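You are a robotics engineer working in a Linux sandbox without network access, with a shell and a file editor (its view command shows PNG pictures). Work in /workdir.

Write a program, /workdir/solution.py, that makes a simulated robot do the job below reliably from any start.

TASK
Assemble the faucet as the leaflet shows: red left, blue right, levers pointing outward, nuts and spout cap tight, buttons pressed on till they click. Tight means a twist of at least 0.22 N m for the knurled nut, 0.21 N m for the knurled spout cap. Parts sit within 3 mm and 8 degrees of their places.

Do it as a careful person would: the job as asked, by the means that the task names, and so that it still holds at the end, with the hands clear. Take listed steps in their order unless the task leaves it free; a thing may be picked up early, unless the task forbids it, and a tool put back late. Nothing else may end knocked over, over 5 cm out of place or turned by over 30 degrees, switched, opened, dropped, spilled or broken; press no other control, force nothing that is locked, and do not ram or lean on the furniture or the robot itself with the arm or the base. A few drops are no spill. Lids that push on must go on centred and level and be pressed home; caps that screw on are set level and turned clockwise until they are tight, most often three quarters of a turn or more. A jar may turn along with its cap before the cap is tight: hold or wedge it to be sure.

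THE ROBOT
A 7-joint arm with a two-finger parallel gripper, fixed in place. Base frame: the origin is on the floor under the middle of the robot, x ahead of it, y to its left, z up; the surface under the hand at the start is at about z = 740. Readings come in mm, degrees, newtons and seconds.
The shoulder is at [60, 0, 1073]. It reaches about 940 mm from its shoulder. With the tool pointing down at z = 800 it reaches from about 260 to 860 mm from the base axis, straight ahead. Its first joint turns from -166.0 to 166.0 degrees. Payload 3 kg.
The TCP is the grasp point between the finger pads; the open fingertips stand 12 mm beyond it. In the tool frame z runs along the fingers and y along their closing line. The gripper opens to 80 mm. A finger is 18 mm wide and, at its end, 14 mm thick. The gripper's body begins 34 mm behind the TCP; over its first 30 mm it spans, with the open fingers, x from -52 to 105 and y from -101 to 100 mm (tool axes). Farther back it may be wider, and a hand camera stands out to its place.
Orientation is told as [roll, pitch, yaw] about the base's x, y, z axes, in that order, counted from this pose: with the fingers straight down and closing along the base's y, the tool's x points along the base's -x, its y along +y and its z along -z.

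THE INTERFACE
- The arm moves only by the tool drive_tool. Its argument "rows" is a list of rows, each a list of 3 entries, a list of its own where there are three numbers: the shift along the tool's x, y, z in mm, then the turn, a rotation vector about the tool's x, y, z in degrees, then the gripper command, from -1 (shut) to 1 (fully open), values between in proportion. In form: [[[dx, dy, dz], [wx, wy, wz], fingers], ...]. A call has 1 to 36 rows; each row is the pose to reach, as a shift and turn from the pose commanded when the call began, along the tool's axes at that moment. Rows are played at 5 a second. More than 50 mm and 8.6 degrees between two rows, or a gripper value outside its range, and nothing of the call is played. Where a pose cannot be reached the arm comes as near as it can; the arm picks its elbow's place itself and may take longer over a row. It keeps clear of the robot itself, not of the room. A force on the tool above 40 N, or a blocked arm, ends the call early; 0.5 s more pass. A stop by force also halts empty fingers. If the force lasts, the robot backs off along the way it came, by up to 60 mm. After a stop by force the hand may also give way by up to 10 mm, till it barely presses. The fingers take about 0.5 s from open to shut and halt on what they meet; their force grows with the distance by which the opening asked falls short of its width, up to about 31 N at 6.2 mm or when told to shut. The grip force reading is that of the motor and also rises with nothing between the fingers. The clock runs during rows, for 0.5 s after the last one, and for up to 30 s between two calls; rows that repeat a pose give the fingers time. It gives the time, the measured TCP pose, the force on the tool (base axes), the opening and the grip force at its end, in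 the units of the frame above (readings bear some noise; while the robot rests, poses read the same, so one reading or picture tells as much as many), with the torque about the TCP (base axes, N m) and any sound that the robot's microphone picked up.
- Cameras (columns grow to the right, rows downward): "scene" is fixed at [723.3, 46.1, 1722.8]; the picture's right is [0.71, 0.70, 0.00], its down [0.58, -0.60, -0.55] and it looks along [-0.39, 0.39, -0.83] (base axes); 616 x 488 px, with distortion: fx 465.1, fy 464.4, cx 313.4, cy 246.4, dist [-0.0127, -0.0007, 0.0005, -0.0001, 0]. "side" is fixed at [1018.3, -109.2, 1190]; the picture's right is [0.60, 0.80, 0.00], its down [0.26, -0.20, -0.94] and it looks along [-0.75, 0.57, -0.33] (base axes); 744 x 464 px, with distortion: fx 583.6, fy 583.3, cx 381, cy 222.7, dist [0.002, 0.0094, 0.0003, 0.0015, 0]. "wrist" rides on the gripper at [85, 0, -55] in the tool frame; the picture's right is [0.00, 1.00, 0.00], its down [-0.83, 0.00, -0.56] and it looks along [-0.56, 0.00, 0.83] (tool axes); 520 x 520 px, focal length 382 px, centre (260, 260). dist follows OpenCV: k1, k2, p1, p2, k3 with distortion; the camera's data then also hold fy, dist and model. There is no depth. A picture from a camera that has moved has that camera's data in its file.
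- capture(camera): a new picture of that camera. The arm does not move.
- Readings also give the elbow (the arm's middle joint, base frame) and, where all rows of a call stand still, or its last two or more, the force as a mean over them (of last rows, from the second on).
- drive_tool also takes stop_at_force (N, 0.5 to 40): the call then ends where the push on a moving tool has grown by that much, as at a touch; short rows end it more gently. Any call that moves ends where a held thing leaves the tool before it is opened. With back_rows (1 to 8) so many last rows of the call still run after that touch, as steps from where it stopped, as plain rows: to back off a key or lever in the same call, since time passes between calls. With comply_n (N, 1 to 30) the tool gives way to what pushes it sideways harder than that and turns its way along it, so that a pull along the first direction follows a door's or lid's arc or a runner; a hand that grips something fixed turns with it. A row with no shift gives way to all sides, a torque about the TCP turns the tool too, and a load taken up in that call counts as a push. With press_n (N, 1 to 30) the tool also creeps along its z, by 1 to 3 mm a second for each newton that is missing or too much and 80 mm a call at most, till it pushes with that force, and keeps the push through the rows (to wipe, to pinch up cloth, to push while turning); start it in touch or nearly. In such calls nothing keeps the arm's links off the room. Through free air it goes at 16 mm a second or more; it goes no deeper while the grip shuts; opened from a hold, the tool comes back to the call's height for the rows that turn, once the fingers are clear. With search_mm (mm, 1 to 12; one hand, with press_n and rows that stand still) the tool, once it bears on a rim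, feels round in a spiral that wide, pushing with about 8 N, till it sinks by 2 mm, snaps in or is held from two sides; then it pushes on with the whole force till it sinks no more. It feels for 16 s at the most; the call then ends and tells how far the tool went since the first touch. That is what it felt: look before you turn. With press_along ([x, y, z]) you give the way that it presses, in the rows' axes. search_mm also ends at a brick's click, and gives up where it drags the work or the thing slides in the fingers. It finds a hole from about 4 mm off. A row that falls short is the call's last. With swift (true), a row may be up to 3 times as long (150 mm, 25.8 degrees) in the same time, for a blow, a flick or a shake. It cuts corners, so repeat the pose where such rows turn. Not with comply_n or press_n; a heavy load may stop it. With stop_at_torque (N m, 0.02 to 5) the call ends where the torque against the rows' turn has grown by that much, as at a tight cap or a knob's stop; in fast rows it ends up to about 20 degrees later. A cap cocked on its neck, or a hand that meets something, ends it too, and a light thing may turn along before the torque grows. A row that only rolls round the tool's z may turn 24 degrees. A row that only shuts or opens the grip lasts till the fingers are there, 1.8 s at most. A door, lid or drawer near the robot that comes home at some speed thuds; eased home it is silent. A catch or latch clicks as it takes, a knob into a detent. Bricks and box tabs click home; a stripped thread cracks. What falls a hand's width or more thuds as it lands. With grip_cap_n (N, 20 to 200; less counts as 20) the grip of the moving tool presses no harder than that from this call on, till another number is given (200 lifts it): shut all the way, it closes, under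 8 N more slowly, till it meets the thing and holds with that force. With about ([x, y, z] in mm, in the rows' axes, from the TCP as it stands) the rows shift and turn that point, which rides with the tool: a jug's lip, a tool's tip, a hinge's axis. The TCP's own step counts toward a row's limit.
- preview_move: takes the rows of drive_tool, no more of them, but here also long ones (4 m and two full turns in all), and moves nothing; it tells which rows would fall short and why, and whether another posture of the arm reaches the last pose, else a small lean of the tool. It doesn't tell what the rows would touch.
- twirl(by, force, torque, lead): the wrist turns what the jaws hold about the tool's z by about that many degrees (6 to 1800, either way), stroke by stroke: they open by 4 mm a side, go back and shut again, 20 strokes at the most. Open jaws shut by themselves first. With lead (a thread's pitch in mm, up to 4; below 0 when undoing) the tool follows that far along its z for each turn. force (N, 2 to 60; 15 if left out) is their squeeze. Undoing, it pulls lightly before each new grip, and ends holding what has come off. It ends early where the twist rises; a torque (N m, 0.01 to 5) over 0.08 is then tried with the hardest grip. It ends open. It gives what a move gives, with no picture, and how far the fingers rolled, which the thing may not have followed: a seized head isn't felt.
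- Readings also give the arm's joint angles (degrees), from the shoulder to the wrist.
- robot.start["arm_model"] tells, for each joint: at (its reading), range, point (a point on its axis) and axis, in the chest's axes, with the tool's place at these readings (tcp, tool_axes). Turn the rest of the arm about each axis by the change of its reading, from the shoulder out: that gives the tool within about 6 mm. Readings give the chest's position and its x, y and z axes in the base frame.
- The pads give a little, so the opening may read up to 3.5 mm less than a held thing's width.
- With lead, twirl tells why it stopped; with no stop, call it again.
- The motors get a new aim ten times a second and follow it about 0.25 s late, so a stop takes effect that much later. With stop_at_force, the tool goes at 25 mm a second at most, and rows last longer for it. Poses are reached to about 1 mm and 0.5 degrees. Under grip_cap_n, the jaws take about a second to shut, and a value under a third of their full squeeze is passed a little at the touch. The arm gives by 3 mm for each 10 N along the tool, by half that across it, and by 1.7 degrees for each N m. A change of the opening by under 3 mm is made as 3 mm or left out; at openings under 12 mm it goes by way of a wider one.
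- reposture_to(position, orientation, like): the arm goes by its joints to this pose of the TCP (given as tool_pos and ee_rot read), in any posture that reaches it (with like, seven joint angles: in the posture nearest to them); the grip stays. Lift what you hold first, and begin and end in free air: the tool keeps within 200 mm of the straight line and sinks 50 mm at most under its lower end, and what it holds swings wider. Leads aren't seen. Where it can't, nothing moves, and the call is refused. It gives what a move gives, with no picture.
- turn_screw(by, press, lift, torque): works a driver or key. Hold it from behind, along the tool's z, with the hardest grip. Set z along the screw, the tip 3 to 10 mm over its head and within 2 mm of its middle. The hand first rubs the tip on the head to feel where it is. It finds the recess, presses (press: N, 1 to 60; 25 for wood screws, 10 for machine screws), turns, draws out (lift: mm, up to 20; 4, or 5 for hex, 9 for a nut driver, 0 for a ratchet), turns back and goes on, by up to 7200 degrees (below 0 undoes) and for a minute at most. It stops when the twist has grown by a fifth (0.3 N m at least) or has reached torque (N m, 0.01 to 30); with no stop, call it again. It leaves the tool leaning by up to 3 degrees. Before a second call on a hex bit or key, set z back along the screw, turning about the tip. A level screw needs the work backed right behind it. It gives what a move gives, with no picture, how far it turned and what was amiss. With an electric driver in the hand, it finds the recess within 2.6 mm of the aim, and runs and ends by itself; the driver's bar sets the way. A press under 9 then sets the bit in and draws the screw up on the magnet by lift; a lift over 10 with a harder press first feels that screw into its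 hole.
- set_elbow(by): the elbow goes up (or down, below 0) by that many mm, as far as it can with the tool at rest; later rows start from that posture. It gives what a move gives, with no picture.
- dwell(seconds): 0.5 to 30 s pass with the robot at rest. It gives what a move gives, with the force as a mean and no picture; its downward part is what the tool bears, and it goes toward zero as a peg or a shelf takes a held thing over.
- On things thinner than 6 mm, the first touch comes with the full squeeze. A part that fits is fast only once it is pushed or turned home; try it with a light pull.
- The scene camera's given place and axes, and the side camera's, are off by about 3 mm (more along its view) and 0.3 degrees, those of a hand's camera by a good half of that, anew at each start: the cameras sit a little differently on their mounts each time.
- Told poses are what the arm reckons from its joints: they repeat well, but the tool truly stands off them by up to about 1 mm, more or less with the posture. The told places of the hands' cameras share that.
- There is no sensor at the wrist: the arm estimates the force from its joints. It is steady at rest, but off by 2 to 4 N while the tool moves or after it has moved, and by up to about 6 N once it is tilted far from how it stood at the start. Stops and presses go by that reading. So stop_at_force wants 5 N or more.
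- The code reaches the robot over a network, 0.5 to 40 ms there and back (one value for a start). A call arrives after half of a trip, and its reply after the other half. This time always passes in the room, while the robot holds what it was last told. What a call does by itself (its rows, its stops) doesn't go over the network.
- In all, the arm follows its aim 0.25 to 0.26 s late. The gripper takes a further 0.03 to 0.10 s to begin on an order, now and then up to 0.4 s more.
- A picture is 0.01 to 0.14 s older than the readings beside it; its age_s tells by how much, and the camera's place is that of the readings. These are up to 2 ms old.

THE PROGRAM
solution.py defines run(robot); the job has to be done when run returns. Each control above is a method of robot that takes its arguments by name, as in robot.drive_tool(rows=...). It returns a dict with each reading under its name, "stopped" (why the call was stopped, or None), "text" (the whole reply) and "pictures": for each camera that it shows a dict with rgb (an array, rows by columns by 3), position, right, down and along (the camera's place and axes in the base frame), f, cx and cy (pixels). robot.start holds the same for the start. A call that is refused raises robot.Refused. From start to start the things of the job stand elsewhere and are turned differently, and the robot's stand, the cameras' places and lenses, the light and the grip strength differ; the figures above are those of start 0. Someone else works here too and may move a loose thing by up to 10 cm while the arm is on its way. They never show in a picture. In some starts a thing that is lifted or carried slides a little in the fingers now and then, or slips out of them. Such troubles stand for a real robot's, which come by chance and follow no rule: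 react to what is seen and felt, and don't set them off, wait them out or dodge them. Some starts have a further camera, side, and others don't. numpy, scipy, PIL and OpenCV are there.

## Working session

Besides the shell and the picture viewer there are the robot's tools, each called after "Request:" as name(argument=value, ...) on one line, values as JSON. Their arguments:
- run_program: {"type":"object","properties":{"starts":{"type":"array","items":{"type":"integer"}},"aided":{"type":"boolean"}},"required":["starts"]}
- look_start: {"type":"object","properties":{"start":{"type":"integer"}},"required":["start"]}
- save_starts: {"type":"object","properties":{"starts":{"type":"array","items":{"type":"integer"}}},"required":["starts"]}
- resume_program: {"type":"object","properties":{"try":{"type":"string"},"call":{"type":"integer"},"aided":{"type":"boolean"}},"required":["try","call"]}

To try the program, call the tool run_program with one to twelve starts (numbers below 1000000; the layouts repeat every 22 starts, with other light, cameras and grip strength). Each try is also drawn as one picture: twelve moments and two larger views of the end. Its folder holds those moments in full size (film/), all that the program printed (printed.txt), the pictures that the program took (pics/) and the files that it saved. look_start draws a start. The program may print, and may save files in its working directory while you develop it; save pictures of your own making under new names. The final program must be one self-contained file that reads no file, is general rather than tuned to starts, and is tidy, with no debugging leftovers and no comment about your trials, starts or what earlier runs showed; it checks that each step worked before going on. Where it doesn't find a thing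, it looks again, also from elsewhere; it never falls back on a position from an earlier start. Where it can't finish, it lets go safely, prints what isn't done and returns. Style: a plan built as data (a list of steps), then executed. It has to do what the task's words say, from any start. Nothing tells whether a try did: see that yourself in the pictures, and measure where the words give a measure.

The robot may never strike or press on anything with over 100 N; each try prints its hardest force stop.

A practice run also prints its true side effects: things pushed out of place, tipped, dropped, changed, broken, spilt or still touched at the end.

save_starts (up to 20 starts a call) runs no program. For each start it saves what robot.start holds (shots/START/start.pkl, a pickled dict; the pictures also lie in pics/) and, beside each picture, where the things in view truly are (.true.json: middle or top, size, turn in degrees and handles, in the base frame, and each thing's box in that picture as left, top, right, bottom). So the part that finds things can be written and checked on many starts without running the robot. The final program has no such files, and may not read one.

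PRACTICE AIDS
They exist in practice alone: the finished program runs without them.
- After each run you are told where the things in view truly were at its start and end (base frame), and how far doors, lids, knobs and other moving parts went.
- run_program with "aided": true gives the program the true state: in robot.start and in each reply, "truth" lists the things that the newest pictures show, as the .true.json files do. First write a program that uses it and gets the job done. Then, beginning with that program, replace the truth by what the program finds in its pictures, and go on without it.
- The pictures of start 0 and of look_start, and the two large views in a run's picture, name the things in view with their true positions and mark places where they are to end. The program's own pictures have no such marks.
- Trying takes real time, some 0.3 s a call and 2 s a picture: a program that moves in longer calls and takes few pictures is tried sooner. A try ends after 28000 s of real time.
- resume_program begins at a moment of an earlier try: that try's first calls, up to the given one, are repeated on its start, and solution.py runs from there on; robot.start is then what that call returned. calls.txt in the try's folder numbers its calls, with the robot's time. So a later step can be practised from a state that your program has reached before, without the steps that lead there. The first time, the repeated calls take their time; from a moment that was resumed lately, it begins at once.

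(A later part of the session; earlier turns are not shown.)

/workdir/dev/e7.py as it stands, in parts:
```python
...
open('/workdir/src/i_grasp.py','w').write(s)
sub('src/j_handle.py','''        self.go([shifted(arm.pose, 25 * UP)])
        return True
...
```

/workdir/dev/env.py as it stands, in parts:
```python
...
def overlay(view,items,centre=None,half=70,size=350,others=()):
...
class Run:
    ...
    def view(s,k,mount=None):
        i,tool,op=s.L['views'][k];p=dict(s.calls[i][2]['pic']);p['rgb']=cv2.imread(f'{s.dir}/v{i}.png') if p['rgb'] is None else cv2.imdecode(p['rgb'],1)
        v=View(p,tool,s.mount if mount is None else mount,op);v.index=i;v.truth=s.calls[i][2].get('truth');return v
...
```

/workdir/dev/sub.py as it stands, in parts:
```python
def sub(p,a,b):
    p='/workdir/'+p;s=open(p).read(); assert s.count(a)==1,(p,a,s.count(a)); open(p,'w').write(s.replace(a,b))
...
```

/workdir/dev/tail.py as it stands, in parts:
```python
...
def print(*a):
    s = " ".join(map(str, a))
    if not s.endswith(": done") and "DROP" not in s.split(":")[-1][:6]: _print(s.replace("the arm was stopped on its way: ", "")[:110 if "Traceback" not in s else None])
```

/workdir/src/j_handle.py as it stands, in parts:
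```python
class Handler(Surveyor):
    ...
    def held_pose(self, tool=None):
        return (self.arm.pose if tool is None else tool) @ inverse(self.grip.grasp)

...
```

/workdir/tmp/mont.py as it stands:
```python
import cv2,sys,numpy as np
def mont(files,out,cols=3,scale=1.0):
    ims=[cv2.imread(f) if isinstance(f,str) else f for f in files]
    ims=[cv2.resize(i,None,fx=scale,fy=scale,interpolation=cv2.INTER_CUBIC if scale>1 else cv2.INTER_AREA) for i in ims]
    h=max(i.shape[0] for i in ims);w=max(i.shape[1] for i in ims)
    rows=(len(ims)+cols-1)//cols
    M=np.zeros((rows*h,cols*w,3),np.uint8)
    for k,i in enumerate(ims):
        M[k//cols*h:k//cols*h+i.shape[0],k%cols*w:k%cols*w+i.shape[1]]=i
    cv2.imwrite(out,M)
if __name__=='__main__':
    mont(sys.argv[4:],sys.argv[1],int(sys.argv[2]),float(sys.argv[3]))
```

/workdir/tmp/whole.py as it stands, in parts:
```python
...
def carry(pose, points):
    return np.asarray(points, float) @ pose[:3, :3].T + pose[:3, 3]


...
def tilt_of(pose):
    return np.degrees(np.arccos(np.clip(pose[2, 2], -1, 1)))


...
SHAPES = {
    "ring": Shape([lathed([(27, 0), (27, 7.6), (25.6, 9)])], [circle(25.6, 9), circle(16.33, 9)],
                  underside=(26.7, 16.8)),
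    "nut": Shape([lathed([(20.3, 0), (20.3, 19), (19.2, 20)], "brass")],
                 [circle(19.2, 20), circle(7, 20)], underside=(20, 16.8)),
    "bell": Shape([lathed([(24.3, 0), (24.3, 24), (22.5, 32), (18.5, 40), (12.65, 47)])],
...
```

```bash
cd /workdir; cat src/j_handle* src/k_job* src/l_run*
```

```text
class Handler(Surveyor):
    """Picks parts up and sets them down."""

    def effort(self, poses, opening, but=None, drop=0.0, tucked=False):
        """What it costs to stand at each pose, or up to drop above it, and how far above that is."""
        lifts = np.maximum(self.rise(poses, opening, 3, but, tucked=tucked), 0)
        costs = np.full(len(poses), np.inf)
        free = (lifts <= drop) & ~self.walled(poses)
        if free.any():
            poses = np.array([shifted(pose, lift * UP) for pose, lift in zip(poses[free], lifts[free])])
            strain = self.arm.strain(poses)
            cramped = sum(self.rise(poses, opening, margin, but, tucked=tucked) > 6 for margin in (7, 13))
            costs[free] = np.where(strain > MOST_STRAIN, np.inf, 3 * strain + 0.4 * cramped + 0.04 * lifts[free])
        return costs, lifts

    def releases(self, part, grip, aim):
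        """Costs and poses of the hand for letting go of the part at or just over a goal, the easiest first."""
        tools = np.reshape([goal @ symmetries(part.kind) @ grip.grasp for goal in aim.goals], (-1, 4, 4))
        tools = tools[tools[:, 2, 2] < -0.3]
        costs, lifts = self.effort(tools, grip.width + 8, part, aim.drop) if len(tools) else ([], [])
        return [(costs[k], shifted(tools[k], lifts[k] * UP)) for k in np.argsort(costs) if np.isfinite(costs[k])]

    def approaches(self, part, group, near_deck):
        """The grips of a group that are in the clear: from above, or from the side under the deck's rim."""
        tools = group.tool[self.rise(group.tool, group.opening, 3, part, tucked=near_deck) <= 0]
        load = carry(inverse(group.grasp), part.shape.corners[::2])
        rim = relief_of(((self.deck, self.deck.pose.tobytes()),), 2, 0)
        exits = [way for way in EXITS if part.high[2] + way[0] < self.deck.pose[2, 3] - 20] if near_deck else []
        for way in (exits or EXITS[:1]) if len(tools) else ():
            costs = self.effort(tools, group.opening, part, tucked=any(way))[0] + abs(way[1]) / 50 + way[0] / 80
            costs += abs(posture_for(self.arm.shoulder, tools).twist - self.arm.reading["joint angles"][6]) / 600
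            for tried in part.tried_grips:
                costs += 2.5 * (np.linalg.norm((tools - tried)[:, :3] * [30, 30, 30, 1], axis=(1, 2)) < 12)
            paths = np.array([way_out(tool, *way) for tool in tools])
            if near_deck:
                costs += 3 * np.maximum(self.arm.strain(paths[:, -1]) - self.arm.strain(tools), 0)
                costs[rim.depth(riding(paths[:, -1], load)).max(1) > 0] = np.inf
            for k in [k for k in np.argsort(costs) if np.isfinite(costs[k])][:4]:
                if not any(way) or (self.rise(paths[k, -1:], group.opening, 1)[0] <= 0 and
                                    self.rise(paths[k, 1:], group.opening, 1, tucked=True).max() <= 0):
                    yield group._replace(cost=group.cost + costs[k], tool=tools[k], exit=way)

    def grips_for(self, part, aims, makeshift=False, tries=None):
        """Unlike grips with which the part can be both taken and put at one of the aims, the easiest first."""
        groups = grips_on(part, makeshift)
        if not (groups and aims):
            return []
        near_deck = part.low[2] < TABLE_Z + 5 and Relief([self.deck], 45, 0).depth(part.middle) > 0
        tools = np.concatenate([group.tool for group in groups])
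        blocked = self.relief(3, part).depth(riding(tools, BODY_SKIN[::9])).max(1) > -2
        strains = np.minimum.reduceat(np.where(blocked, np.inf, self.arm.strain(tools)),
                                      np.cumsum([0] + [len(group.tool) for group in groups[:-1]]))
        found = []
        for least, group in sorted(((group.cost + 3 * strain, group) for group, strain in zip(groups, strains)
                                    if strain <= MOST_STRAIN), key=by_mark)[:tries]:
            most = min((grip.cost for grip in found), default=np.inf) + (0 if len(found) > 8 else 1.5)
            if least + aims[0].cost > most:
                break
            grips = list(self.approaches(part, group, near_deck))
            if grips and not (fouls(part.shape, group.grasp, group.width) or
                              fouls(part.shape, inverse(part.pose) @ group.tool[0], group.opening - 6)):
                served = ((aim, cost) for aim in aims if least + aim.cost <= most
                          for cost, _ in self.releases(part, group, aim))
                for aim, cost in islice(served, 1):
                    found += [grip._replace(cost=grip.cost + aim.cost + cost, aim=aim) for grip in grips]
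        chosen = []
        for grip in sorted(found, key=by_mark):
            if len(chosen) < 8 and all(np.linalg.norm(difference(grip.tool, other.tool)[1]) > 9 for other in chosen):
                chosen.append(grip)
        return chosen

    def inspect(self, part):
        """Views of the part from close by; it is looked for if it is no longer there."""
        for _ in range(3):
            if part.doubt:
                views = self.close_views(part)
                if not views or self.recognise(part, views):
                    return views
            self.hunt(part)
        raise Trouble(f"the {part.kind} is not where it seemed to be")

    def check_place(self, part, views):
        """Sees from just above whether the part is still where the views showed it, and betters its pose."""
        close, others = [self.arm.photograph()], self.things(part)
        pose = fit(part.shape, part.pose, close + views, part.doubt, others)
        mark = marks_of(part.shape, pose, close, others=others)[0]
        elsewhere = self.recognise(part, close)
        if max(mark, elsewhere) < GLIMPSED + 0.05:
            part.doubt = None
            raise Trouble(f"the {part.kind} is gone from under the hand")
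        if elsewhere < mark + 0.15:
            part.put(pose)
        elif np.linalg.norm(part.middle - carry(pose, part.shape.middle)) > 4.5:
            raise Trouble(f"the {part.kind} has moved")

    def pick(self, part, views, grips):
        """Takes the part with the first of the grips that the arm can reach. Tells whether there was one."""
        arm = self.arm
        ways = [[*way_out(grip.tool, *grip.exit)[::-1], grip.tool] for grip in grips]
        heights = [max(part.high[2] + 30 - way[0][2, 3], 42, self.rise(way[0][None], 80, 8)[0] + 5) for way in ways]
        index, way = self.first_way([shifted(way[0], height * UP) for way, height in zip(ways, heights)],
                                    lambda index: ways[index])
        if index is None:
            return False
        grip, before = grips[index], part.pose
        part.tried_grips.append(grip.tool)
        self.go(way)
        if arm.opening < 78:
            arm.open(80)
        self.check_place(part, views)
        tool = part.pose @ inverse(before) @ grip.tool
        arm.open(grip.opening)
        raised, _, outer = way_out(tool, *grip.exit)
        self.go([backed(outer, max(part.high[2] - outer[2, 3], 0) + 17)] * 2)
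        stop = arm.follow([outer, raised, tool], step=4, stop_at_force=8)
        if stop and np.linalg.norm(arm.pose[:3, 3] - tool[:3, 3]) > 2.5:
            raise Trouble(f"the fingers met something on their way to the {part.kind}")
        if not stop:
            arm.settle(tool, 0.8)
        arm.open(0)
        shift, turn = difference(tool, arm.pose)
        self.held = part
        self.grip = grip._replace(grasp=nudged(grip.grasp, np.append(shift, turn) * [1, 0, 1, 0, 1, 0]))
        self.feel_load()
        part.tried_grips = []
        raised, _, outer = way_out(shifted(arm.pose, 4 * UP), *grip.exit)
        self.go([raised, outer, shifted(outer, 21 * UP)], step=12)
        self.go([shifted(arm.pose, 25 * UP)])
        if part.kind == "rod":
            self.go([shifted(arm.pose, 30 * UP)])
            self.check_grasp()
        return True

    def feel_load(self):
        if not -self.grip.play < self.arm.opening - self.grip.width < 2.5:
            raise Trouble(f"the fingers stand at {self.arm.opening:.0f} mm, so they do not hold the {self.held.kind}")

    def check_grasp(self):
        """Sees whether the part has slid down or swung round in the fingers."""
        view = self.arm.photograph()
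        self.feel_load()
        grasp = grasp_in(view, self.held.shape, self.grip.grasp)
        self.grip = self.grip._replace(grasp=rod_tip_in(view, grasp) if self.held.kind == "rod" else grasp)

    def held_pose(self, tool=None):
        return (self.arm.pose if tool is None else tool) @ inverse(self.grip.grasp)

    def let_go(self):
        arm = self.arm
        self.held.put(self.held_pose())
        self.held = None
        arm.open(self.grip.width + 8)
        arm.follow([backed(arm.pose, 10), backed(arm.pose, 28), shifted(backed(arm.pose, 28), 12 * UP)])

    def bring(self, aim, entry):
        """Takes the held part to just above the height of entry. Gives the hand's pose for letting go."""
        part = self.held
        releases = [pose for _, pose in self.releases(part, self.grip, aim)[:6]]
        heights = [entry - carry(self.held_pose(pose), part.shape.corners)[:, 2].min() for pose in releases]
        index = self.go_to_one_of([shifted(pose, (height + 17) * UP) for pose, height in zip(releases, heights)],
                                  lambda index: [releases[index]])
        if index is None:
            raise Trouble(f"the {part.kind} cannot be put there as it is held")
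        meant = self.held_pose(releases[index])
        self.check_grasp()
        release = meant @ self.grip.grasp
        self.arm.settle(shifted(release, (heights[index] + 7) * UP))
        return release

    def lower(self, release):
        """Goes down to the pose, by feel. Tells how far above it the hand was held up."""
        stop = self.arm.follow([shifted(release, -0.5 * UP)], step=3, stop_at_force=7)
        self.feel_load()
        return self.arm.pose[2, 3] - release[2, 3] if stop else 0.0

    def free_spots(self, part):
        """Open places on the table, between the things that stand on it, at an easy reach."""
        spots = carry(self.deck.pose, lattice(span(450, 25), span(250, 25), [-DECK_HEIGHT]))
        spots = spots[[cv2.pointPolygonTest(self.work_area, tuple(spot[:2]), True) > 25 for spot in spots]]
        hulls = [cv2.convexHull(carry(thing.pose, thing.shape.corners)[:, :2].astype(np.float32))
                 for thing in self.things(part)]
        room = np.array([min(-cv2.pointPolygonTest(hull, tuple(spot[:2]), True) for hull in hulls) for spot in spots])
        cost = abs(np.linalg.norm((spots - self.arm.shoulder)[:, :2], axis=1) - 560) / 60 - np.minimum(room, 130) / 28
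        chosen = []
        for k in np.argsort(cost):
            if room[k] > 45 and len(chosen) < 3 and all(np.linalg.norm(spots[k] - spot) > 80 for spot in chosen):
                chosen.append(spots[k])
        return chosen

    def resting_aims(self, part):
        """Aims at the open places: for the usual rests, for those from which it topples, and for lying as it does."""
        rests = rests_of(part.kind) + [([laid_down(part.kind, shifted(part.pose, -part.pose[:3, 3]))], LOOSE)]
        spots, relief, aims = self.free_spots(part), self.relief(15, part, 0), []
        for rank, (poses, doubt) in enumerate(rests):
            yaws = range(0, 360, 45) if keyed(part.kind) or tilt_of(poses[0]) > 5 else [0]
            goals = [frame(spot, yaw) @ pose for spot in spots for yaw in yaws for pose in poses]
            goals = [goal for goal in goals if relief.depth(carry(goal, part.shape.corners)).max() < 0]
            aims += [Aim(4 * rank, goals[:16 * len(poses)], 2.0 if doubt else 15.0, doubt)] * bool(goals)
        return aims

    def put_down(self, aim):
        part = self.held
        below = np.vstack([carry(goal, part.shape.corners) for goal in aim.goals]) * [1, 1, 0]
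        self.lower(self.bring(aim, self.relief(0).depth(below).max()))
        self.let_go()
        part.doubt = aim.doubt

    def set_aside(self):
        """Puts the held part at an open place, or else back where it came from."""
        aims = [aim for aim in self.resting_aims(self.held) if self.releases(self.held, self.grip, aim)]
        self.put_down(aims[0] if aims else Aim(0, [self.held.pose], 2.0))
# ------------------------------------------------------------------------------------- the job

# A part's place in the deck's frame: x, y and yaw; the heights of its underside where it comes onto
# what carries it, where it rests, and where it ends once it is fastened; how far it is guided well
# enough to slide down by itself; and how it is fastened.
Step = namedtuple("Step", "name kind x y yaw entry rest home drop fasten")
LEFT, RIGHT = -VALVE_X, VALVE_X
PLAN = [
    Step("left base ring", "ring", LEFT, 0, 0, 26, 0, 0, 6, None),
    Step("middle base ring", "ring", 0, 0, 0, 68, 0, 0, 25, None),
    Step("right base ring", "ring", RIGHT, 0, 0, 26, 0, 0, 6, None),
    Step("red cartridge", "red cartridge", LEFT, 0, 90, 26, 2, 2, 4, None),
    Step("blue cartridge", "blue cartridge", RIGHT, 0, 90, 26, 2, 2, 4, None),
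    Step("left nut", "nut", LEFT, 0, 0, 82, 20, 16, 25, "wind"),
    Step("right nut", "nut", RIGHT, 0, 0, 82, 20, 16, 25, "wind"),
    Step("left bell cover", "bell", LEFT, 0, 0, 82, 9, 9, 25, None),
    Step("right bell cover", "bell", RIGHT, 0, 0, 82, 9, 9, 25, None),
    Step("left lever", "lever", LEFT, 0, 180, 82, 56, 56, 6, None),
    Step("right lever", "lever", RIGHT, 0, 0, 82, 56, 56, 6, None),
    Step("red button", "red button", LEFT, 0, 0, 82, 76, 74.5, 0.5, "press"),
    Step("blue button", "blue button", RIGHT, 0, 0, 82, 76, 74.5, 0.5, "press"),
    Step("spout", "spout", 0, 0, -90, 68, 9, 9, 25, None),
    Step("spout cap", "cap", 0, 0, 0, 68, 61, 55, 0.5, "twirl"),
    Step("lift rod", "rod", 0, 35, 0, 50, -21, -21, 17, None),
]
ATTEMPTS = 8
EASY = 4.5
NUT_TRAVEL, TIGHT, DEGREES_PER_NM = 1100, 0.5, 1.7
CLEAR_HEIGHT = TABLE_Z + 300


class Fitter(Handler):
    """Carries out the steps of the plan."""

    def seat(self, step, height):
        return self.deck.pose @ frame((step.x, step.y, height), step.yaw)

    def carry_out(self, step):
        part = self.choose(step.kind, self.seat(step, step.home)[:3, 3])
        for _ in range(ATTEMPTS):
            try:
                if not (part.seated or part.doubt):
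                    self.find_on_seat(part, step)
                if not part.seated:
                    self.take(part, Aim(0, [self.seat(step, step.rest)], step.drop))
                    self.insert(part, step)
                if step.fasten:
                    getattr(self, step.fasten)(part, step)
                self.confirm(part, step)
                return
            except Trouble as trouble:
                print(f"{step.name}: {trouble}")
                self.recover()
        raise Trouble(f"{ATTEMPTS} attempts failed")

    def choose(self, kind, near):
        for again in (False, True):
            if again:
                self.survey()
            parts = [part for part in self.loose if part.kind == kind and not part.seated]
            if parts:
                return min(parts, key=lambda part: np.linalg.norm(part.middle - near))
        raise Trouble(f"no {kind} was found")

    def recover(self):
        """Leaves the hand empty and in the clear."""
        arm, part = self.arm, self.held
        if part:
            try:
                self.feel_load()
                self.rise_to(arm.pose[2, 3] + 25)
                self.set_aside()
            except Trouble:
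                part.put(self.held_pose())
                arm.open(self.grip.opening)
            self.held = part.doubt = None
        self.rise_to(arm.pose[2, 3] + 40)

    def staging(self, part, seat):
        """Aims for putting the part where, and as, it is easier to take for its seat."""
        aims = []
        for aim in self.resting_aims(part):
            if aim.doubt:
                easy = (goal for goal in aim.goals if any(
                    grip.cost < EASY - 1 for grip in self.grips_for(Thing(part.kind, goal), [seat], tries=120)))
                aims.append(aim._replace(goals=list(islice(easy, 6)) or aim.goals))
            elif tilt_of(aim.goals[0]) < tilt_of(part.pose) - 20:
                aims.append(aim)
        return aims

    def take(self, part, seat):
        """Picks the part up for its seat. Where no grip serves for both, it is first put elsewhere."""
        for _ in range(5):
            views = self.inspect(part)
            grips = self.grips_for(part, [seat])
            if self.pick(part, views, [grip for grip in grips if grip.cost < EASY]):
                return
            moves = self.grips_for(part, self.staging(part, seat), makeshift=True)
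            if grips and (not moves or moves[0].cost > grips[0].cost - 1) and self.pick(part, views, grips):
                return
            if not self.pick(part, views, moves):
                break
            self.put_down(self.grip.aim)
        raise Trouble(f"there is no way to take the {part.kind}")

    def insert(self, part, step):
        self.arm.heard = ""
        release = self.bring(self.grip.aim, self.seat(step, step.entry)[2, 3])
        short = self.lower(release)
        if short > 2.5 and part.kind == "rod":
            short = self.probe(release, self.seat(step, step.entry)[2, 3] - self.held_pose(release)[2, 3])
        elif short > 2.5:
            self.arm.push(8, search_mm=4)
            short = self.lower(release) if self.arm.pose[2, 3] > release[2, 3] + 2.5 else 0
        if short > min(10, step.entry - step.rest - 2):
            raise Trouble(f"the {part.kind} sticks {short:.0f} mm above its seat")
        self.let_go()
        part.put(self.seat(step, step.rest))
        part.seated, part.doubt = short <= 2.5, None
        if not (part.seated or self.find_on_seat(part, step, GLIMPSED) and part.seated):
            raise Trouble(f"the {part.kind} has not gone down onto its seat")

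    def probe(self, release, depth):
        """Tries spots round the hole one by one, since dragging its tip would swing the rod in the fingers."""
        heading = unit(np.cross(release[:3, 1], UP))
        for ahead, aside in ((-3, 0), (3, 0), (0, -2.5), (0, 2.5), (-6, 0), (6, 0), (-9, 0), (9, 0)):
            aim = shifted(release, ahead * heading + aside * release[:3, 1])
            self.rise_to(release[2, 3] + depth + 6)
            self.arm.settle(shifted(aim, (depth + 6) * UP))
            short = self.lower(aim)
            if short <= 2.5:
                self.arm.follow([release], step=2, stop_at_force=7)
                break
        return short

    def confirm(self, part, step):
        """Looks whether the part is where it belongs. One that was felt to come fast need not show clearly."""
        home = self.seat(step, step.home)
        if self.find_on_seat(part, step, GLIMPSED):
            if not part.seated or part.pose[2, 3] - home[2, 3] > 2.8:
                raise Trouble(f"the {part.kind} is askew or stands too high")
        elif not step.fasten:
            part.seated, part.doubt = False, None
            raise Trouble(f"the {part.kind} is not on its seat")
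        part.put(home)

    def find_on_seat(self, part, step, least=CLEAR):
        """Whether the part shows on what is to carry it. If so it is noted whether it is down on its seat."""
        shape, home, others = part.shape, self.seat(step, step.home), self.things(part)
        if np.linalg.norm((part.pose - home)[:2, 3]) > 60:
            return False
        turning = keyed(part.kind)
        poses = [pose for height in np.arange(step.home - 1, step.entry + 3)
                 for pose in yawed(self.seat(step, height), span(3 * turning, 3))]
        target, views = carry(home, [0, 0, shape.corners[:, 2].max() - 5]), []
        for slant, turns in ((38, span(179, 15)), (30, span(30, 15)), (30, 180 + span(30, 15))):
            views += self.look(target, 145, slants=(slant - 4, slant + 7), liked=slant,
                               yaws=bearing(self.deck.pose[:3, 0]) + turns, but=part)
            _, pose = sweep(shape, poses, views, level_shifts(0.8, 0.8), others, rough=0)
            pose = fit(shape, pose, views, (0.15, 0.15, 1.5, 1, 1, 2 * turning), others)
            mark, (shift, turn) = marks_of(shape, pose, views, others=others)[0], difference(home, pose)
            if mark >= CLEAR and shift[2] < 2 and np.linalg.norm(turn) < 4:
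                break
        if mark < (least if shift[2] < 2.8 else max(least, LIKELY)):
            return False
        part.put(pose)
        part.seated = shift[2] < step.rest - step.home + 2.8 and np.linalg.norm(turn) < 6
        part.doubt = (1, 1, 2, 2, 2, 4 * turning)
        return True

    def feel_seated(self, part, opening):
        if abs(self.arm.opening - opening) > 5:
            part.seated, part.doubt = False, None
            self.arm.open(opening + 10)
            raise Trouble(f"the fingers do not feel the {part.kind} on its seat")

    def stand_over(self, point, opening, part):
        """Brings the hand, fingers down, to 25 mm over the point. Gives its pose at the point."""
        poses = np.array([tool_frame(point, yaw) for yaw in range(0, 360, 15)])
        costs = self.effort(poses, opening, part)[0] + abs(posture_for(self.arm.shoulder, poses).twist + 45) / 100
        poses = [poses[k] for k in np.argsort(costs)[:4] if np.isfinite(costs[k])]
        self.arm.open(opening)
        index = self.go_to_one_of([shifted(pose, 25 * UP) for pose in poses], lambda index: [poses[index]])
        if index is None:
            raise Trouble(f"the arm cannot reach the {part.kind}")
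        return poses[index]

    def press(self, part, step):
        """Presses a button on with the shut fingertips until it clicks."""
        arm = self.arm
        if "snap" not in arm.heard:
            pose = self.stand_over(self.seat(step, step.rest + 12 + FINGER_TIP)[:3, 3], 0, part)
            arm.settle(shifted(pose, 5 * UP))
            arm.follow([shifted(pose, -1.0 * UP)], step=2, stop_at_force=6)
            for force in (12, 20, 28):
                if "snap" not in arm.heard:
                    arm.push(force)
            self.rise_to(arm.pose[2, 3] + 25)
        if "snap" not in arm.heard:
            raise Trouble(f"the {part.kind} did not click")

    def twirl(self, part, step):
        """Screws the cap down from above."""
        arm = self.arm
        pose = self.stand_over(self.seat(step, step.rest + 14.5)[:3, 3], 42, part)
        arm.follow([pose], step=4, stop_at_force=8)
        arm.settle(pose)
        for _ in range(4):
            stop = arm.twirl(by=1500, force=15, torque=0.35, lead=1.5)
            if "torque" in (stop or ""):
                break
        self.feel_seated(part, PINCHES[part.kind][0].width + 15)
        self.rise_to(arm.pose[2, 3] + 30)
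        if "torque" not in (stop or ""):
            raise Trouble("the cap did not come tight")

    def stroke_for(self, part, centre):
        """The longest easy clockwise arc of the leaning hand round the nut."""
        poses = np.array([tool_frame(centre, yaw, 45) for yaw in range(720, 0, -10)])
        costs = self.effort(poses, 54, part)[0]
        jumps = np.abs(np.diff(posture_for(self.arm.shoulder, poses).twist)) > 90
        arcs = [(costs[k:k + length].mean() + 12 / length, k, length) for length in (13, 11, 9, 7, 5, 3)
                for k in range(36) if not jumps[k:k + length - 1].any()]
        return [poses[k:k + length] for cost, k, length in sorted(arcs)[:6] if np.isfinite(cost)]

    def wind(self, part, step):
        """Screws a nut down stroke by stroke, with the hand leaning past the stem."""
        arm = self.arm
        arcs = self.stroke_for(part, self.seat(step, 31)[:3, 3])
        arm.open(54)
        index = self.go_to_one_of([shifted(arc[0], 45 * UP) for arc in arcs], lambda index: arcs[index])
        if index is None:
            raise Trouble("there is no room to turn the nut")
        arc, felt, most = arcs[index], 0.0, max(part.wound, NUT_TRAVEL) + 450
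        arm.follow([arc[0]], step=4, stop_at_force=8)
        arm.settle(arc[0], 0.8)
        for _ in range(60):
            twist = self.stroke(part, arc)
            felt = felt + twist if twist > 0.15 else 0.0
            if felt > TIGHT or part.wound > most:
                break
        self.rise_to(arm.pose[2, 3] + 45)
        if felt <= TIGHT:
            raise Trouble("the nut did not come tight")

    def stroke(self, part, arc):
        """Turns the nut on along the arc and lets go. Tells the twist that leaves the hand as it opens.

        The torque reading drifts as the arm moves, so a stop alone does not mean that the nut is tight."""
        arm = self.arm
        done = int(np.argmin([np.linalg.norm(difference(arm.pose, pose)[1]) for pose in arc]))
        if done >= len(arc) - 2:
            arm.follow(arc[:done][::-1])
            arm.settle(arc[0], 0.8)
            done = 0
        arm.open(0)
        self.feel_seated(part, PINCHES[part.kind][0].width)
        first, nearly = arm.pose, part.wound + 10 * (len(arc) - done) > NUT_TRAVEL - 60
        pushed = arm.follow(arc[done + 1:], turn=3.4 if nearly else 5.1, stop_at_torque=0.3) or nearly
        if pushed:
            arm.follow([turned(arm.pose, -5 * UP, arc[0][:3, 3])], turn=2.5)
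        last, torque = arm.pose, arm.reading["torque"][2]
        arm.open(54)
        part.wound += wrap(tool_angles(first)[0] - tool_angles(last)[0])
        spring = wrap(tool_angles(last)[0] - tool_angles(arm.pose)[0]) / DEGREES_PER_NM
        return (torque - arm.reading["torque"][2] + spring) / 2 if pushed else 0.0
def run(robot):
    fitter, steps = Fitter(robot), list(PLAN)
    try:
        fitter.take_stock()
        while steps:
            fitter.carry_out(steps[0])
            print(f"{steps.pop(0).name}: done")
    except (Trouble, robot.Refused) as trouble:
        print(f"Stopped: {trouble}. Not done: {', '.join(step.name for step in steps)}.")
        fitter.recover()
    fitter.rise_to(CLEAR_HEIGHT)
```

```bash
cd /workdir; cat dev/build.py dev/env.py dev/tail.py dev/x_job.py dev/x_stress.py dev/x_resume.py dev/sub.py; ls dev; ls
```

```text
import glob,sys
parts=[open(f).read().strip('\n') for f in sorted(glob.glob('/workdir/src/*.py'))]
for f in sys.argv[1:]: parts.append(open(f'/workdir/dev/{f}.py').read().strip('\n'))
open('/workdir/solution.py','w').write('\n\n\n'.join(parts)+'\n')
import glob,sys,pickle,json,time
sys.path.insert(0,'/workdir/tmp');sys.path.insert(0,'/workdir/dev')
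from mont import mont
def source():
    parts=[open(f).read().strip('\n') for f in sorted(glob.glob('/workdir/src/*.py'))]
    return '\n\n\n'.join(parts)+'\n'
open('/workdir/tmp/whole.py','w').write(source())
exec(compile(source(),'/workdir/tmp/whole.py','exec'))
np.set_printoptions(suppress=True,precision=2,linewidth=200)
def oldview(run,name,mount):
    p=pickle.load(open(f'/workdir/runs/{run}_start0/{name}.pkl','rb'))
    T=np.eye(4);T[:3,:3]=p['R'];T[:3,3]=p['tool_pos']
    return View(p,T,mount,p.get('opening',80))
def overlay(view,items,centre=None,half=70,size=350,others=()):
    uv0=view.project(centre) if centre is not None else np.array([260,260.])
    s=size/(2*half)
    M=np.array([[s,0,size/2-s*uv0[0]],[0,s,size/2-s*uv0[1]]])
    im=cv2.warpAffine((255*(view.rgb[...,::-1]/255.)**0.75).astype(np.uint8),M,(size,size),flags=cv2.INTER_CUBIC)
    for shape,pose in items:
        sk=shape.sketch(pose,view,7*view.pixel_size(pose[:3,3])/s,others)
        for u in view.project(sk.points)@M[:,:2].T+M[:,2]:
            if abs(u).max()<5000: cv2.circle(im,(int(u[0]*16),int(u[1]*16)),12,(0,255,0),-1,cv2.LINE_AA,4)
    return im
def angles(p): return Rotation.from_matrix(p[:3,:3]).as_euler('ZYX',degrees=True)
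class Run:
    def __init__(s,name):
        s.dir=sorted(glob.glob(f'/workdir/runs/{name}'))[-1]
        s.L=pickle.load(open(s.dir+'/log.pkl','rb'));s.calls=s.L['calls'];s.cache={}
        s.state=s.L.get('state');s.mount=s.state['mount'] if s.state else CAMERA_MOUNT
        s.start=int(s.dir.split('start')[-1])
    def view(s,k,mount=None):
        i,tool,op=s.L['views'][k];p=dict(s.calls[i][2]['pic']);p['rgb']=cv2.imread(f'{s.dir}/v{i}.png') if p['rgb'] is None else cv2.imdecode(p['rgb'],1)
        v=View(p,tool,s.mount if mount is None else mount,op);v.index=i;v.truth=s.calls[i][2].get('truth');return v
    def at(s,call):
        ks=[k for k,v in enumerate(s.L['views']) if v[0]<call];return s.view(ks[-1])
    def thing(s,kind): return [t[1] for t in s.state['things'] if t[0]==kind][0]
def bgr(v): return v.rgb[...,::-1].copy()
def rpose(e): r,p,y=e['ee_rot'];return tool_frame(e['tool_pos'],y,p,r)
def calls(r,a,b):
    for k in range(a-1,min(b,len(r.calls))):
        n,kw,e=r.calls[k]
        if n in('capture','preview_move'): print(k+1,n,e.get('would fall short','')[:120]);continue
        o={x:(np.round(v,2).tolist() if x=='press_along' else v) for x,v in kw.items() if x!='rows'}
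        print(k+1,n[:5],len(kw.get('rows',[])),o or '',e['clock'],e['tool_pos'],e['ee_rot'],'F',e['force'],'T',e['torque'],e['opening'],e['grip_force'],(e['stopped'] or '')[:40],e.get('heard') or '')
NAMES={'base ring':'ring','knurled nut':'nut','bell cover':'bell','lever handle':'lever','knurled spout cap':'cap','lift rod':'rod','parts board':'tray'}
def true_pose(o):
    kind=NAMES.get(o['name'],o['name']);c=np.array(o['centre'],float)
    yaw=o['yaw']+(-90 if kind in('spout','red cartridge','blue cartridge') else 0)
    p=frame(yaw=yaw,pitch=o['tilt'] if kind=='spout' else 0)
    if 'cartridge' in kind and o['tilt']>60: p=frame(yaw=o['yaw']-90,pitch=90)@frame(yaw=90)
    return kind,shifted(p,c-carry(p,SHAPES[kind].middle))
class FakeRobot:
    def __init__(s,start): s.start=start
def offline(layout):
    from truth import things as truths
    S=pickle.load(open(f'/workdir/shots/{layout}/start.pkl','rb'));j=Fitter(FakeRobot(S));v=View(S['pictures']['scene'])
    import os
    f=f'/workdir/tmp/deck{layout}.pkl'
    if not os.path.exists(f):
        d=deck_guesses(v)[0][1];pickle.dump((d,find_leaflet(d,[v])[1]),open(f,'wb'))
    d,l=pickle.load(open(f,'rb'));j.deck=Thing('deck',d);j.leaflet=Thing('leaflet',l)
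    j.loose=[Thing(*true_pose(o)) for o in truths(layout) if NAMES.get(o['name'],o['name']) in PINCHES]
    rod=[o for o in truths(layout) if o['name']=='lift rod'][0]
    tray=Thing('tray',frame((*rod['centre'][:2],740),rod['yaw']));j.loose.append(tray)
    j.work_area=cv2.convexHull(np.array([t.middle[:2] for t in j.things()],np.float32))
    for t in j.loose: t.doubt=(2,2,0.5,1.5,1.5,0) if t.kind=="rod" else [s for s in STANCES if s.kind==t.kind][int(tilt_of(t.pose)>60)].doubt
    return j
def job_at(r,state,joints=None):
    S=dict(r.L['start']);j=Fitter(FakeRobot(S))
    j.arm.mount, j.work_area = state["mount"], state["area"]; j.loose = []
    for kind, pose, seated, i in state["things"]:
        t = Thing(kind, pose, STANCES[i].doubt if isinstance(i, int) else i); t.seated = seated
        if kind in ("deck", "leaflet"): setattr(j, kind, t)
        else: j.loose.append(t)
    return j
def state_of(r,name): return [v[1] for v in r.L['states'].values() if v[0]==name][0]
# ======================= development harness =======================
import pickle as _pickle, time as _time, traceback as _tb
np.set_printoptions(suppress=True, precision=2, linewidth=200)
CAP, LOUD = 1600, False
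LOG = {"calls": [], "views": [], "notes": []}
def _slim(r): return {k: v for k, v in r.items() if k not in ("pictures",)}
class _Proxy:
    def __init__(s, r): s._r = r; s.start = r.start; s.Refused = r.Refused; LOG["start"] = _slim(r.start)
    def __getattr__(s, n):
        f = getattr(s._r, n)
        def g(**kw):
            t = _time.time()
            if len(LOG['calls']) > CAP: raise RuntimeError('too many calls')
            try: r = f(**kw)
            except s.Refused as x: print(f"   [{len(LOG['calls'])}] {n} REFUSED {str(x)[:200]}"); raise
            e = _slim(r); e["real"] = _time.time() - t
            for cam, p in (r.get("pictures") or {}).items():
                e["pic"] = dict(p, rgb=None, cam=cam); cv2.imwrite(f"v{len(LOG['calls'])}.png", np.asarray(p["rgb"]))
            LOG["calls"].append((n, kw, e))
            why = str(r.get("stopped") or "")
            dull = ("stop_at_torque" in kw and "torque" in why) or "changed by as much" in why or "rose to the torque" in why or not why
            if not dull or r.get("heard") not in (None, ["snap"], "snap"):
                print(f" [{len(LOG['calls'])}] {why.split(':', 1)[-1][:32]} {r.get('heard') or ''}")
            return r
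        return g
_photo = Arm.photograph
def _photograph(self):
    v = _photo(self); v.index = len(LOG["calls"]) - 1
    LOG["views"].append((v.index, v.tool, v.opening)); return v
Arm.photograph = _photograph
def note(*a):
    print(f"[{len(LOG['calls'])}]", *a)
def _state(job):
    return dict(mount=job.arm.mount, area=job.work_area, things=[(t.kind, t.pose, t.seated, t.doubt) for t in (job.deck, job.leaflet, *job.loose) if t])
def _wrap(body):
    def run(robot):
        t = _time.time()
        try: body(_Proxy(robot))
        except Exception: print(_tb.format_exc())
        finally:
            _pickle.dump(LOG, open("log.pkl", "wb"))
            print("real", round(_time.time() - t), "cpu", round(_time.process_time()), "calls", len(LOG["calls"]), "pics", len(LOG["views"]), "MB", __import__("resource").getrusage(0).ru_maxrss // 1024)
    return run
LOG["marks"] = []; LOG["states"] = {}
def _spy(cls, name, tell):
    f = getattr(cls, name)
    def g(self, *a, **k):
        before = tell(self, None, None, *a)
        r = f(self, *a, **k); tell(self, before, r, *a); return r
    setattr(cls, name, g)
def _grasp(self, before, r):
    if before is None: return self.grip.grasp
    now = self.grip.grasp
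    d = difference(inverse(before), inverse(now)); rot = inverse(before)[:3, :3]
    LOG["marks"].append(("grasp", len(LOG["calls"]), self.held.kind, before, now, r))
    tcp = carry(inverse(now) @ before, [0, 0, 0])
    if np.linalg.norm(tcp) > 4 or np.linalg.norm(d[1]) > 5: note("  in hand", self.held.kind, tcp.round(1), (rot @ d[1]).round(1))
_spy(Handler, "check_grasp", _grasp)
def _rec(self, before, r, part, views):
    if before is None: return part.pose
    m = marks_of(part.shape, part.pose, views, others=self.things(part))[0]; d = part.pose[:3, 3] - before[:3, 3]
    LOG["marks"].append(("recognise", len(LOG["calls"]), part.kind, before, part.pose, m))
    if LOUD and (m < 0.4 or np.linalg.norm(d) > 3): note("  saw", part.kind, round(m, 2), d.round(1))
_spy(Surveyor, "recognise", _rec)
def _seat(self, before, r, part, step, *_):
    if before is None: return 1
    home = self.seat(step, step.home); d = difference(home, part.pose)
    LOG["marks"].append(("seat", len(LOG["calls"]), part.kind, home, part.pose, r, _state(self)))
    if r and (d[0][2] > 2 or np.linalg.norm(d[1]) > 4): note("  seat", part.kind, d[0].round(1), d[1].round(1))
_spy(Fitter, "find_on_seat", _seat)
def _pick(self, before, r, part, views, grips):
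    if before is None:
        LOG["marks"].append(("pick", len(LOG["calls"]), part.kind, [tuple(g._replace(aim=tuple(g.aim))) for g in grips], _state(self))); return 1
_spy(Handler, "pick", _pick)
def _hunt(self, before, r, part):
    if before is None: return part.pose
    truth = [o for c in LOG["calls"][-6:] for o in c[2].get("truth") or [] if part.kind in o["name"]]
    o = min(truth, key=lambda o: np.linalg.norm(part.middle - o["centre"])) if truth else None
    bad = o and (np.linalg.norm(part.middle - o["centre"]) > 4 or abs(o["tilt"] - tilt_of(part.pose)) > 6) and f"TRUE {np.linalg.norm(part.middle - o['centre']):.0f}mm t{o['tilt']}"
    note("found", *carry(inverse(self.deck.pose), part.middle).round().astype(int), f"t{tilt_of(part.pose):.0f}", bad or "")
_spy(Surveyor, "hunt", _hunt)
def _load(j, state):
    j.arm.mount, j.work_area = state["mount"], state["area"]; j.loose = []
    for kind, pose, seated, i in state["things"]:
        t = Thing(kind, pose, STANCES[i].doubt if isinstance(i, int) else i); t.seated = seated
        if kind in ("deck", "leaflet"): setattr(j, kind, t)
        else: j.loose.append(t)

def _wind(self, before, r, part, step):
    if before is None: return 1
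    if not 1080 < part.wound < 1135: note("  wound", round(part.wound), TW)
    TW.clear()
_spy(Fitter, "wind", _wind)
TW = []
def _stroke(self, before, r, part, arc):
    if before is None: return 1
    if abs(r) > 0.1: TW.append(round(float(r), 2))
_spy(Fitter, "stroke", _stroke)

def _put(self, before, r, aim):
    if before is None: note("put", "ROUGH" * int(self.grip.play != 4), f"t{tilt_of(aim.goals[0]):.0f}"); return 1
_spy(Handler, "put_down", _put)
_print = print
def print(*a):
    s = " ".join(map(str, a))
    if not s.endswith(": done") and "DROP" not in s.split(":")[-1][:6]: _print(s.replace("the arm was stopped on its way: ", "")[:110 if "Traceback" not in s else None])
def _stock(self, before, r):
    if before is None: return 1
    LOG["state"] = _state(self); LOG["survey"] = len(LOG["views"])
    if self.missing(): note("missing", self.missing())
_spy(Surveyor, "take_stock", _stock)
def _step(self, before, r, step):
    if before is None:
        LOG["states"][len(LOG["calls"])] = (step.name, _state(self)); return 1
    if step is PLAN[-1]: note("ALL DONE")
_spy(Fitter, "carry_out", _step)
run = _wrap(run)
CAP, ATTEMPTS = 3200, 5
_go = Mover.go
def _dropping_go(self, way, step=45.0):
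    if getattr(self, "armed", False) and self.held and len(way) > 5:
        self.armed = False
        cut = int(np.clip(len(way) * self.rng.uniform(0.3, 1.0), 2, len(way) - 2))
        _go(self, way[:cut], step)
        self.arm.fingers = 1.0
        self.arm.drive(line_between(self.arm.pose, way[cut], 36)[:2] or [self.arm.pose])
        note("DROPPED", self.held.kind, *carry(inverse(self.deck.pose), self.arm.pose[:3, 3]).round().astype(int))
        raise Trouble("DROP")
    return _go(self, way, step)
Mover.go = _dropping_go
_insert = Fitter.insert
def _armed_insert(self, part, step):
    self.armed, self.todo = self.todo, False
    try: _insert(self, part, step)
    finally: self.armed = False
Fitter.insert = _armed_insert
def body(robot):
    j = Fitter(robot); j.take_stock(); LOG["state"] = _state(j)
    j.rng = np.random.default_rng(int(abs(j.deck.pose[0, 3]) * 1000)); failed = []
    for step in PLAN:
        j.todo = j.rng.uniform() < 0.6
        LOG["states"][len(LOG["calls"])] = (step.name, _state(j))
        try: j.carry_out(step)
        except Trouble as e:
            note("FAILED", step.name); failed.append(step.name)
            if len(failed) > 2: break
    note("END", failed)
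run = _wrap(body)
def body(robot):
    name, call, lost, *count = open('/workdir/tmp/resume.txt').read().split()
    old = _pickle.load(open(f'/workdir/runs/{name}/log.pkl', 'rb'))
    robot.start.setdefault('arm_model', old['start']['arm_model'])
    key = max(k for k in old['states'] if k <= int(call)); first, state = old['states'][key]; del old
    j = Fitter(robot); _load(j, state); LOG['state'] = state
    steps = PLAN[[s.name for s in PLAN].index(first):]
    j.rise_to(j.arm.pose[2, 3] + 60)
    if lost != '-':
        part = j.choose(steps[0].kind, j.seat(steps[0], 0)[:3, 3]); part.doubt = None
        part.put(shifted(part.pose, (j.arm.pose[:3, 3] - part.middle) * [1, 1, 0]))
    for step in steps[:int(count[0]) if count else None]:
        j.carry_out(step); note(step.name)
run = _wrap(body)
def sub(p,a,b):
    p='/workdir/'+p;s=open(p).read(); assert s.count(a)==1,(p,a,s.count(a)); open(p,'w').write(s.replace(a,b))
def cut(p,a,b,new):
    p='/workdir/'+p;s=open(p).read(); assert s.count(a)==1,(p,a,s.count(a)); i=s.index(a);j=s.index(b,i) if b else len(s); open(p,'w').write(s[:i]+new+s[j:])
build.py
e1.py
e2.py
e3.py
e4.py
e5.py
e6.py
e7.py
e8.py
efit.py
env.py
lib0.py
meas.py
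q.py
sub.py
t_acc.py
t_bell.py
t_chain.py
t_detect.py
t_drop.py
t_feas.py
t_feas2.py
t_grasp.py
t_lie.py
t_mem.py
t_rod.py
t_seat.py
t_tip.py
tail.py
truth.py
x_drop.py
x_job.py
x_nut.py
x_probe.py
x_resume.py
x_stress.py
x_survey.py
dev
pics
runs
shots
solution.py
src
start0
tmp
```

```bash
cd /workdir/dev; cat > q.py <<'EOF'
from sub import *
sub('src/j_handle.py','''        heights = [entry - carry(self.held_pose(pose), part.shape.corners)[:, 2].min() for pose in releases]
''','''        heights = [max(entry - carry(self.held_pose(pose), part.shape.corners)[:, 2].min(), 0) for pose in releases]
''')
EOF
python3 q.py; ls ../runs | tail -20; cat ../runs/029_start85/printed.txt | head -120
```

```text
025_start70
025_start71
025_start74
025_start76
025_start78
026_start70
027_start70
028_start79
028_start80
028_start81
028_start83
028_start84
028_start85
028_start87
029_start81
029_start83
029_start85
029_start88
029_start90
029_start92
[104] DROPPED ring -68 -57 60
[127] found -60 -119 -67 t179 
 [146]  the held thing left the tool; t 
left base ring: stopped in row 1: the held thing left the tool; the commanded pose is now the measured one
[169] found -60 -117 -67 t178 
[188] put  t92
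[221] found -249 -55 -45 t90 
[239] put  t25
[273] found -325 -96 -68 t0 
[351] DROPPED ring -13 27 96
[375] found -24 30 10 t12 
[427] DROPPED red cartridge -77 12 111
[515] found 60 163 -61 t91 
red cartridge: there is no way to take the red cartridge
red cartridge: there is no way to take the red cartridge
red cartridge: there is no way to take the red cartridge
red cartridge: there is no way to take the red cartridge
[551] FAILED red cartridge
 [597]  thud
[597] DROPPED nut -152 -69 71
[620] found -196 -110 -62 t176 
[639] put  t80
 [642]  the held thing left the tool; t thud
left nut: stopped in row 7: the held thing left the tool; the commanded pose is now the measured one
[665] found -217 -66 -62 t178 
[686] put  t80
 [696]  the force on the tool passed it 
[720] found -240 -66 -62 t178 
[739] put  t80
 [742]  the held thing left the tool; t thud
left nut: stopped in row 4: the held thing left the tool; the commanded pose is now the measured one
[765] found -247 -45 -62 t178 
[783] put  t80
 [792]  the force on the tool passed it 
[816] found -237 -82 -62 t178 
[835] put  t80
[868] found -271 -67 -51 t90 
[989] DROPPED nut 101 0 120
[1025] found 54 -22 10 t177 
[1044] put  t106
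[1076] found -200 -149 -63 t177 
[1095] put  t80
[1128] found -189 -146 -62 t178 
[1147] put  t80
[1180] found -194 -149 -63 t177 
[1199] put  t80
[1232] found -192 -150 -64 t174 TRUE 2mm t180
[1251] put  t80
right nut: there is no way to take the nut
[1285] found -191 -150 -62 t177 
[1305] put  t80
[1338] found -194 -150 -63 t174 TRUE 1mm t180
[1358] put  t80
 [1367]  the force on the tool passed it 
[1391] found -193 -148 -63 t175 
[1412] put  t80
 [1414]  the held thing left the tool; t thud
right nut: stopped in row 22: the held thing left the tool; the commanded pose is now the measured one
[1437] found -161 -149 -63 t176 
[1456] put  t80
 [1463]  the force on the tool passed it 
 [1465]  the force on the tool passed it 
[1489] found -188 -153 -62 t178 
[1507] put  t80
[1540] found -189 -151 -63 t176 
[1560] put  t80
[1593] found -189 -149 -63 t174 
[1612] put  t80
 [1614]  the held thing left the tool; t thud
right nut: stopped in row 17: the held thing left the tool; the commanded pose is now the measured one
[1637] found -161 -62 -62 t0 
 [1654]  the held thing left the tool; t 
right nut: stopped in row 9: the held thing left the tool; the commanded pose is now the measured one
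[1656] FAILED right nut
[1707] DROPPED bell 102 0 125
 [1734]  the held thing left the tool; t 
left lever: stopped in row 4: the held thing left the tool; the commanded pose is now the measured one
[1757] found -171 92 -63 t0 TRUE 1mm t180
[1802] DROPPED lever -64 -68 97
[1826] found -111 -119 -63 t177 
[1845] put  t92
[1879] found -337 -115 -63 t177 
[1897] put  t92
 [1905]  the force on the tool passed it 
[1929] found -338 -114 -64 t0 TRUE 1mm t180
 [1955]  it sank and bears again, or is  
 [1979]  thud
[1979] DROPPED red button 56 -125 65
[2002] found 73 -138 -66 t0 
red button: the red button did not click
red button: the red button did not click
red button: the red button did not click
red button: the red button did not click
[2078] FAILED red button
[2078] END ['red cartridge', 'right nut', 'red button']
real 6407 cpu 3052 calls 2078 pics 339 MB 476
```

```bash
cd /workdir/dev; cat > q.py <<'EOF'
from env import *
r=Run('029_start85')
ims=[]
for call in (1757,1826,1879,1929):
    ks=[k for k,v in enumerate(r.L['views']) if v[0]<call][-2:]
    m=[m for m in r.L['marks'] if m[0]=='recognise' and call-12<=m[1]<=call]
    for x in m: print(call,x[1],x[2],round(tilt_of(x[4])),round(x[5],2),x[4][:3,3])
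    best=max(m,key=lambda x:x[5])
    for k in ks:
        v=r.view(k); c=carry(best[4],SHAPES['lever'].middle)
        ims.append(overlay(v,[],c,half=100,size=400))
    o=[o for o in v.truth if 'lever' in o['name']]; print([(x['centre'],x['yaw'],x['tilt']) for x in o])
cv2.imwrite('/workdir/tmp/a.png',np.vstack([np.hstack(ims[:4]),np.hstack(ims[4:])]))
EOF
OMP_NUM_THREADS=1 python3 q.py
```

```text
1757 1757 lever 0 0.78 [486.92 569.93 740.13]
1757 1757 lever 177 0.78 [486.82 568.96 758.5 ]
1757 1757 lever 9 0.66 [488.21 566.78 742.52]
1757 1757 lever 113 0.5 [489.79 562.96 751.72]
[([464.0, 564.0, 749.0], -167.0, 180), ([105.0, 527.0, 749.0], 111.0, 0)]
1826 1826 lever 0 0.73 [379.28 378.9  740.24]
1826 1826 lever 177 0.8 [379.67 378.22 757.67]
[([433.0, 469.0, 877.0], 128.0, 180), ([357.0, 372.0, 749.0], -165.0, 180)]
1879 1879 lever 0 0.69 [195.98 513.85 739.78]
1879 1879 lever 177 0.77 [195.76 513.27 757.26]
1879 1879 lever 174 0.66 [196.55 513.81 756.89]
1879 1879 lever 15 0.59 [198.82 513.04 739.77]
[([433.0, 469.0, 877.0], 128.0, 180), ([200.0, 535.0, 749.0], 76.0, 180)]
1929 1929 lever 0 0.69 [203.45 514.71 740.03]
1929 1929 lever 175 0.73 [203.46 514.4  756.78]
[([433.0, 469.0, 877.0], 128.0, 180), ([200.0, 537.0, 749.0], 96.0, 180)]
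```

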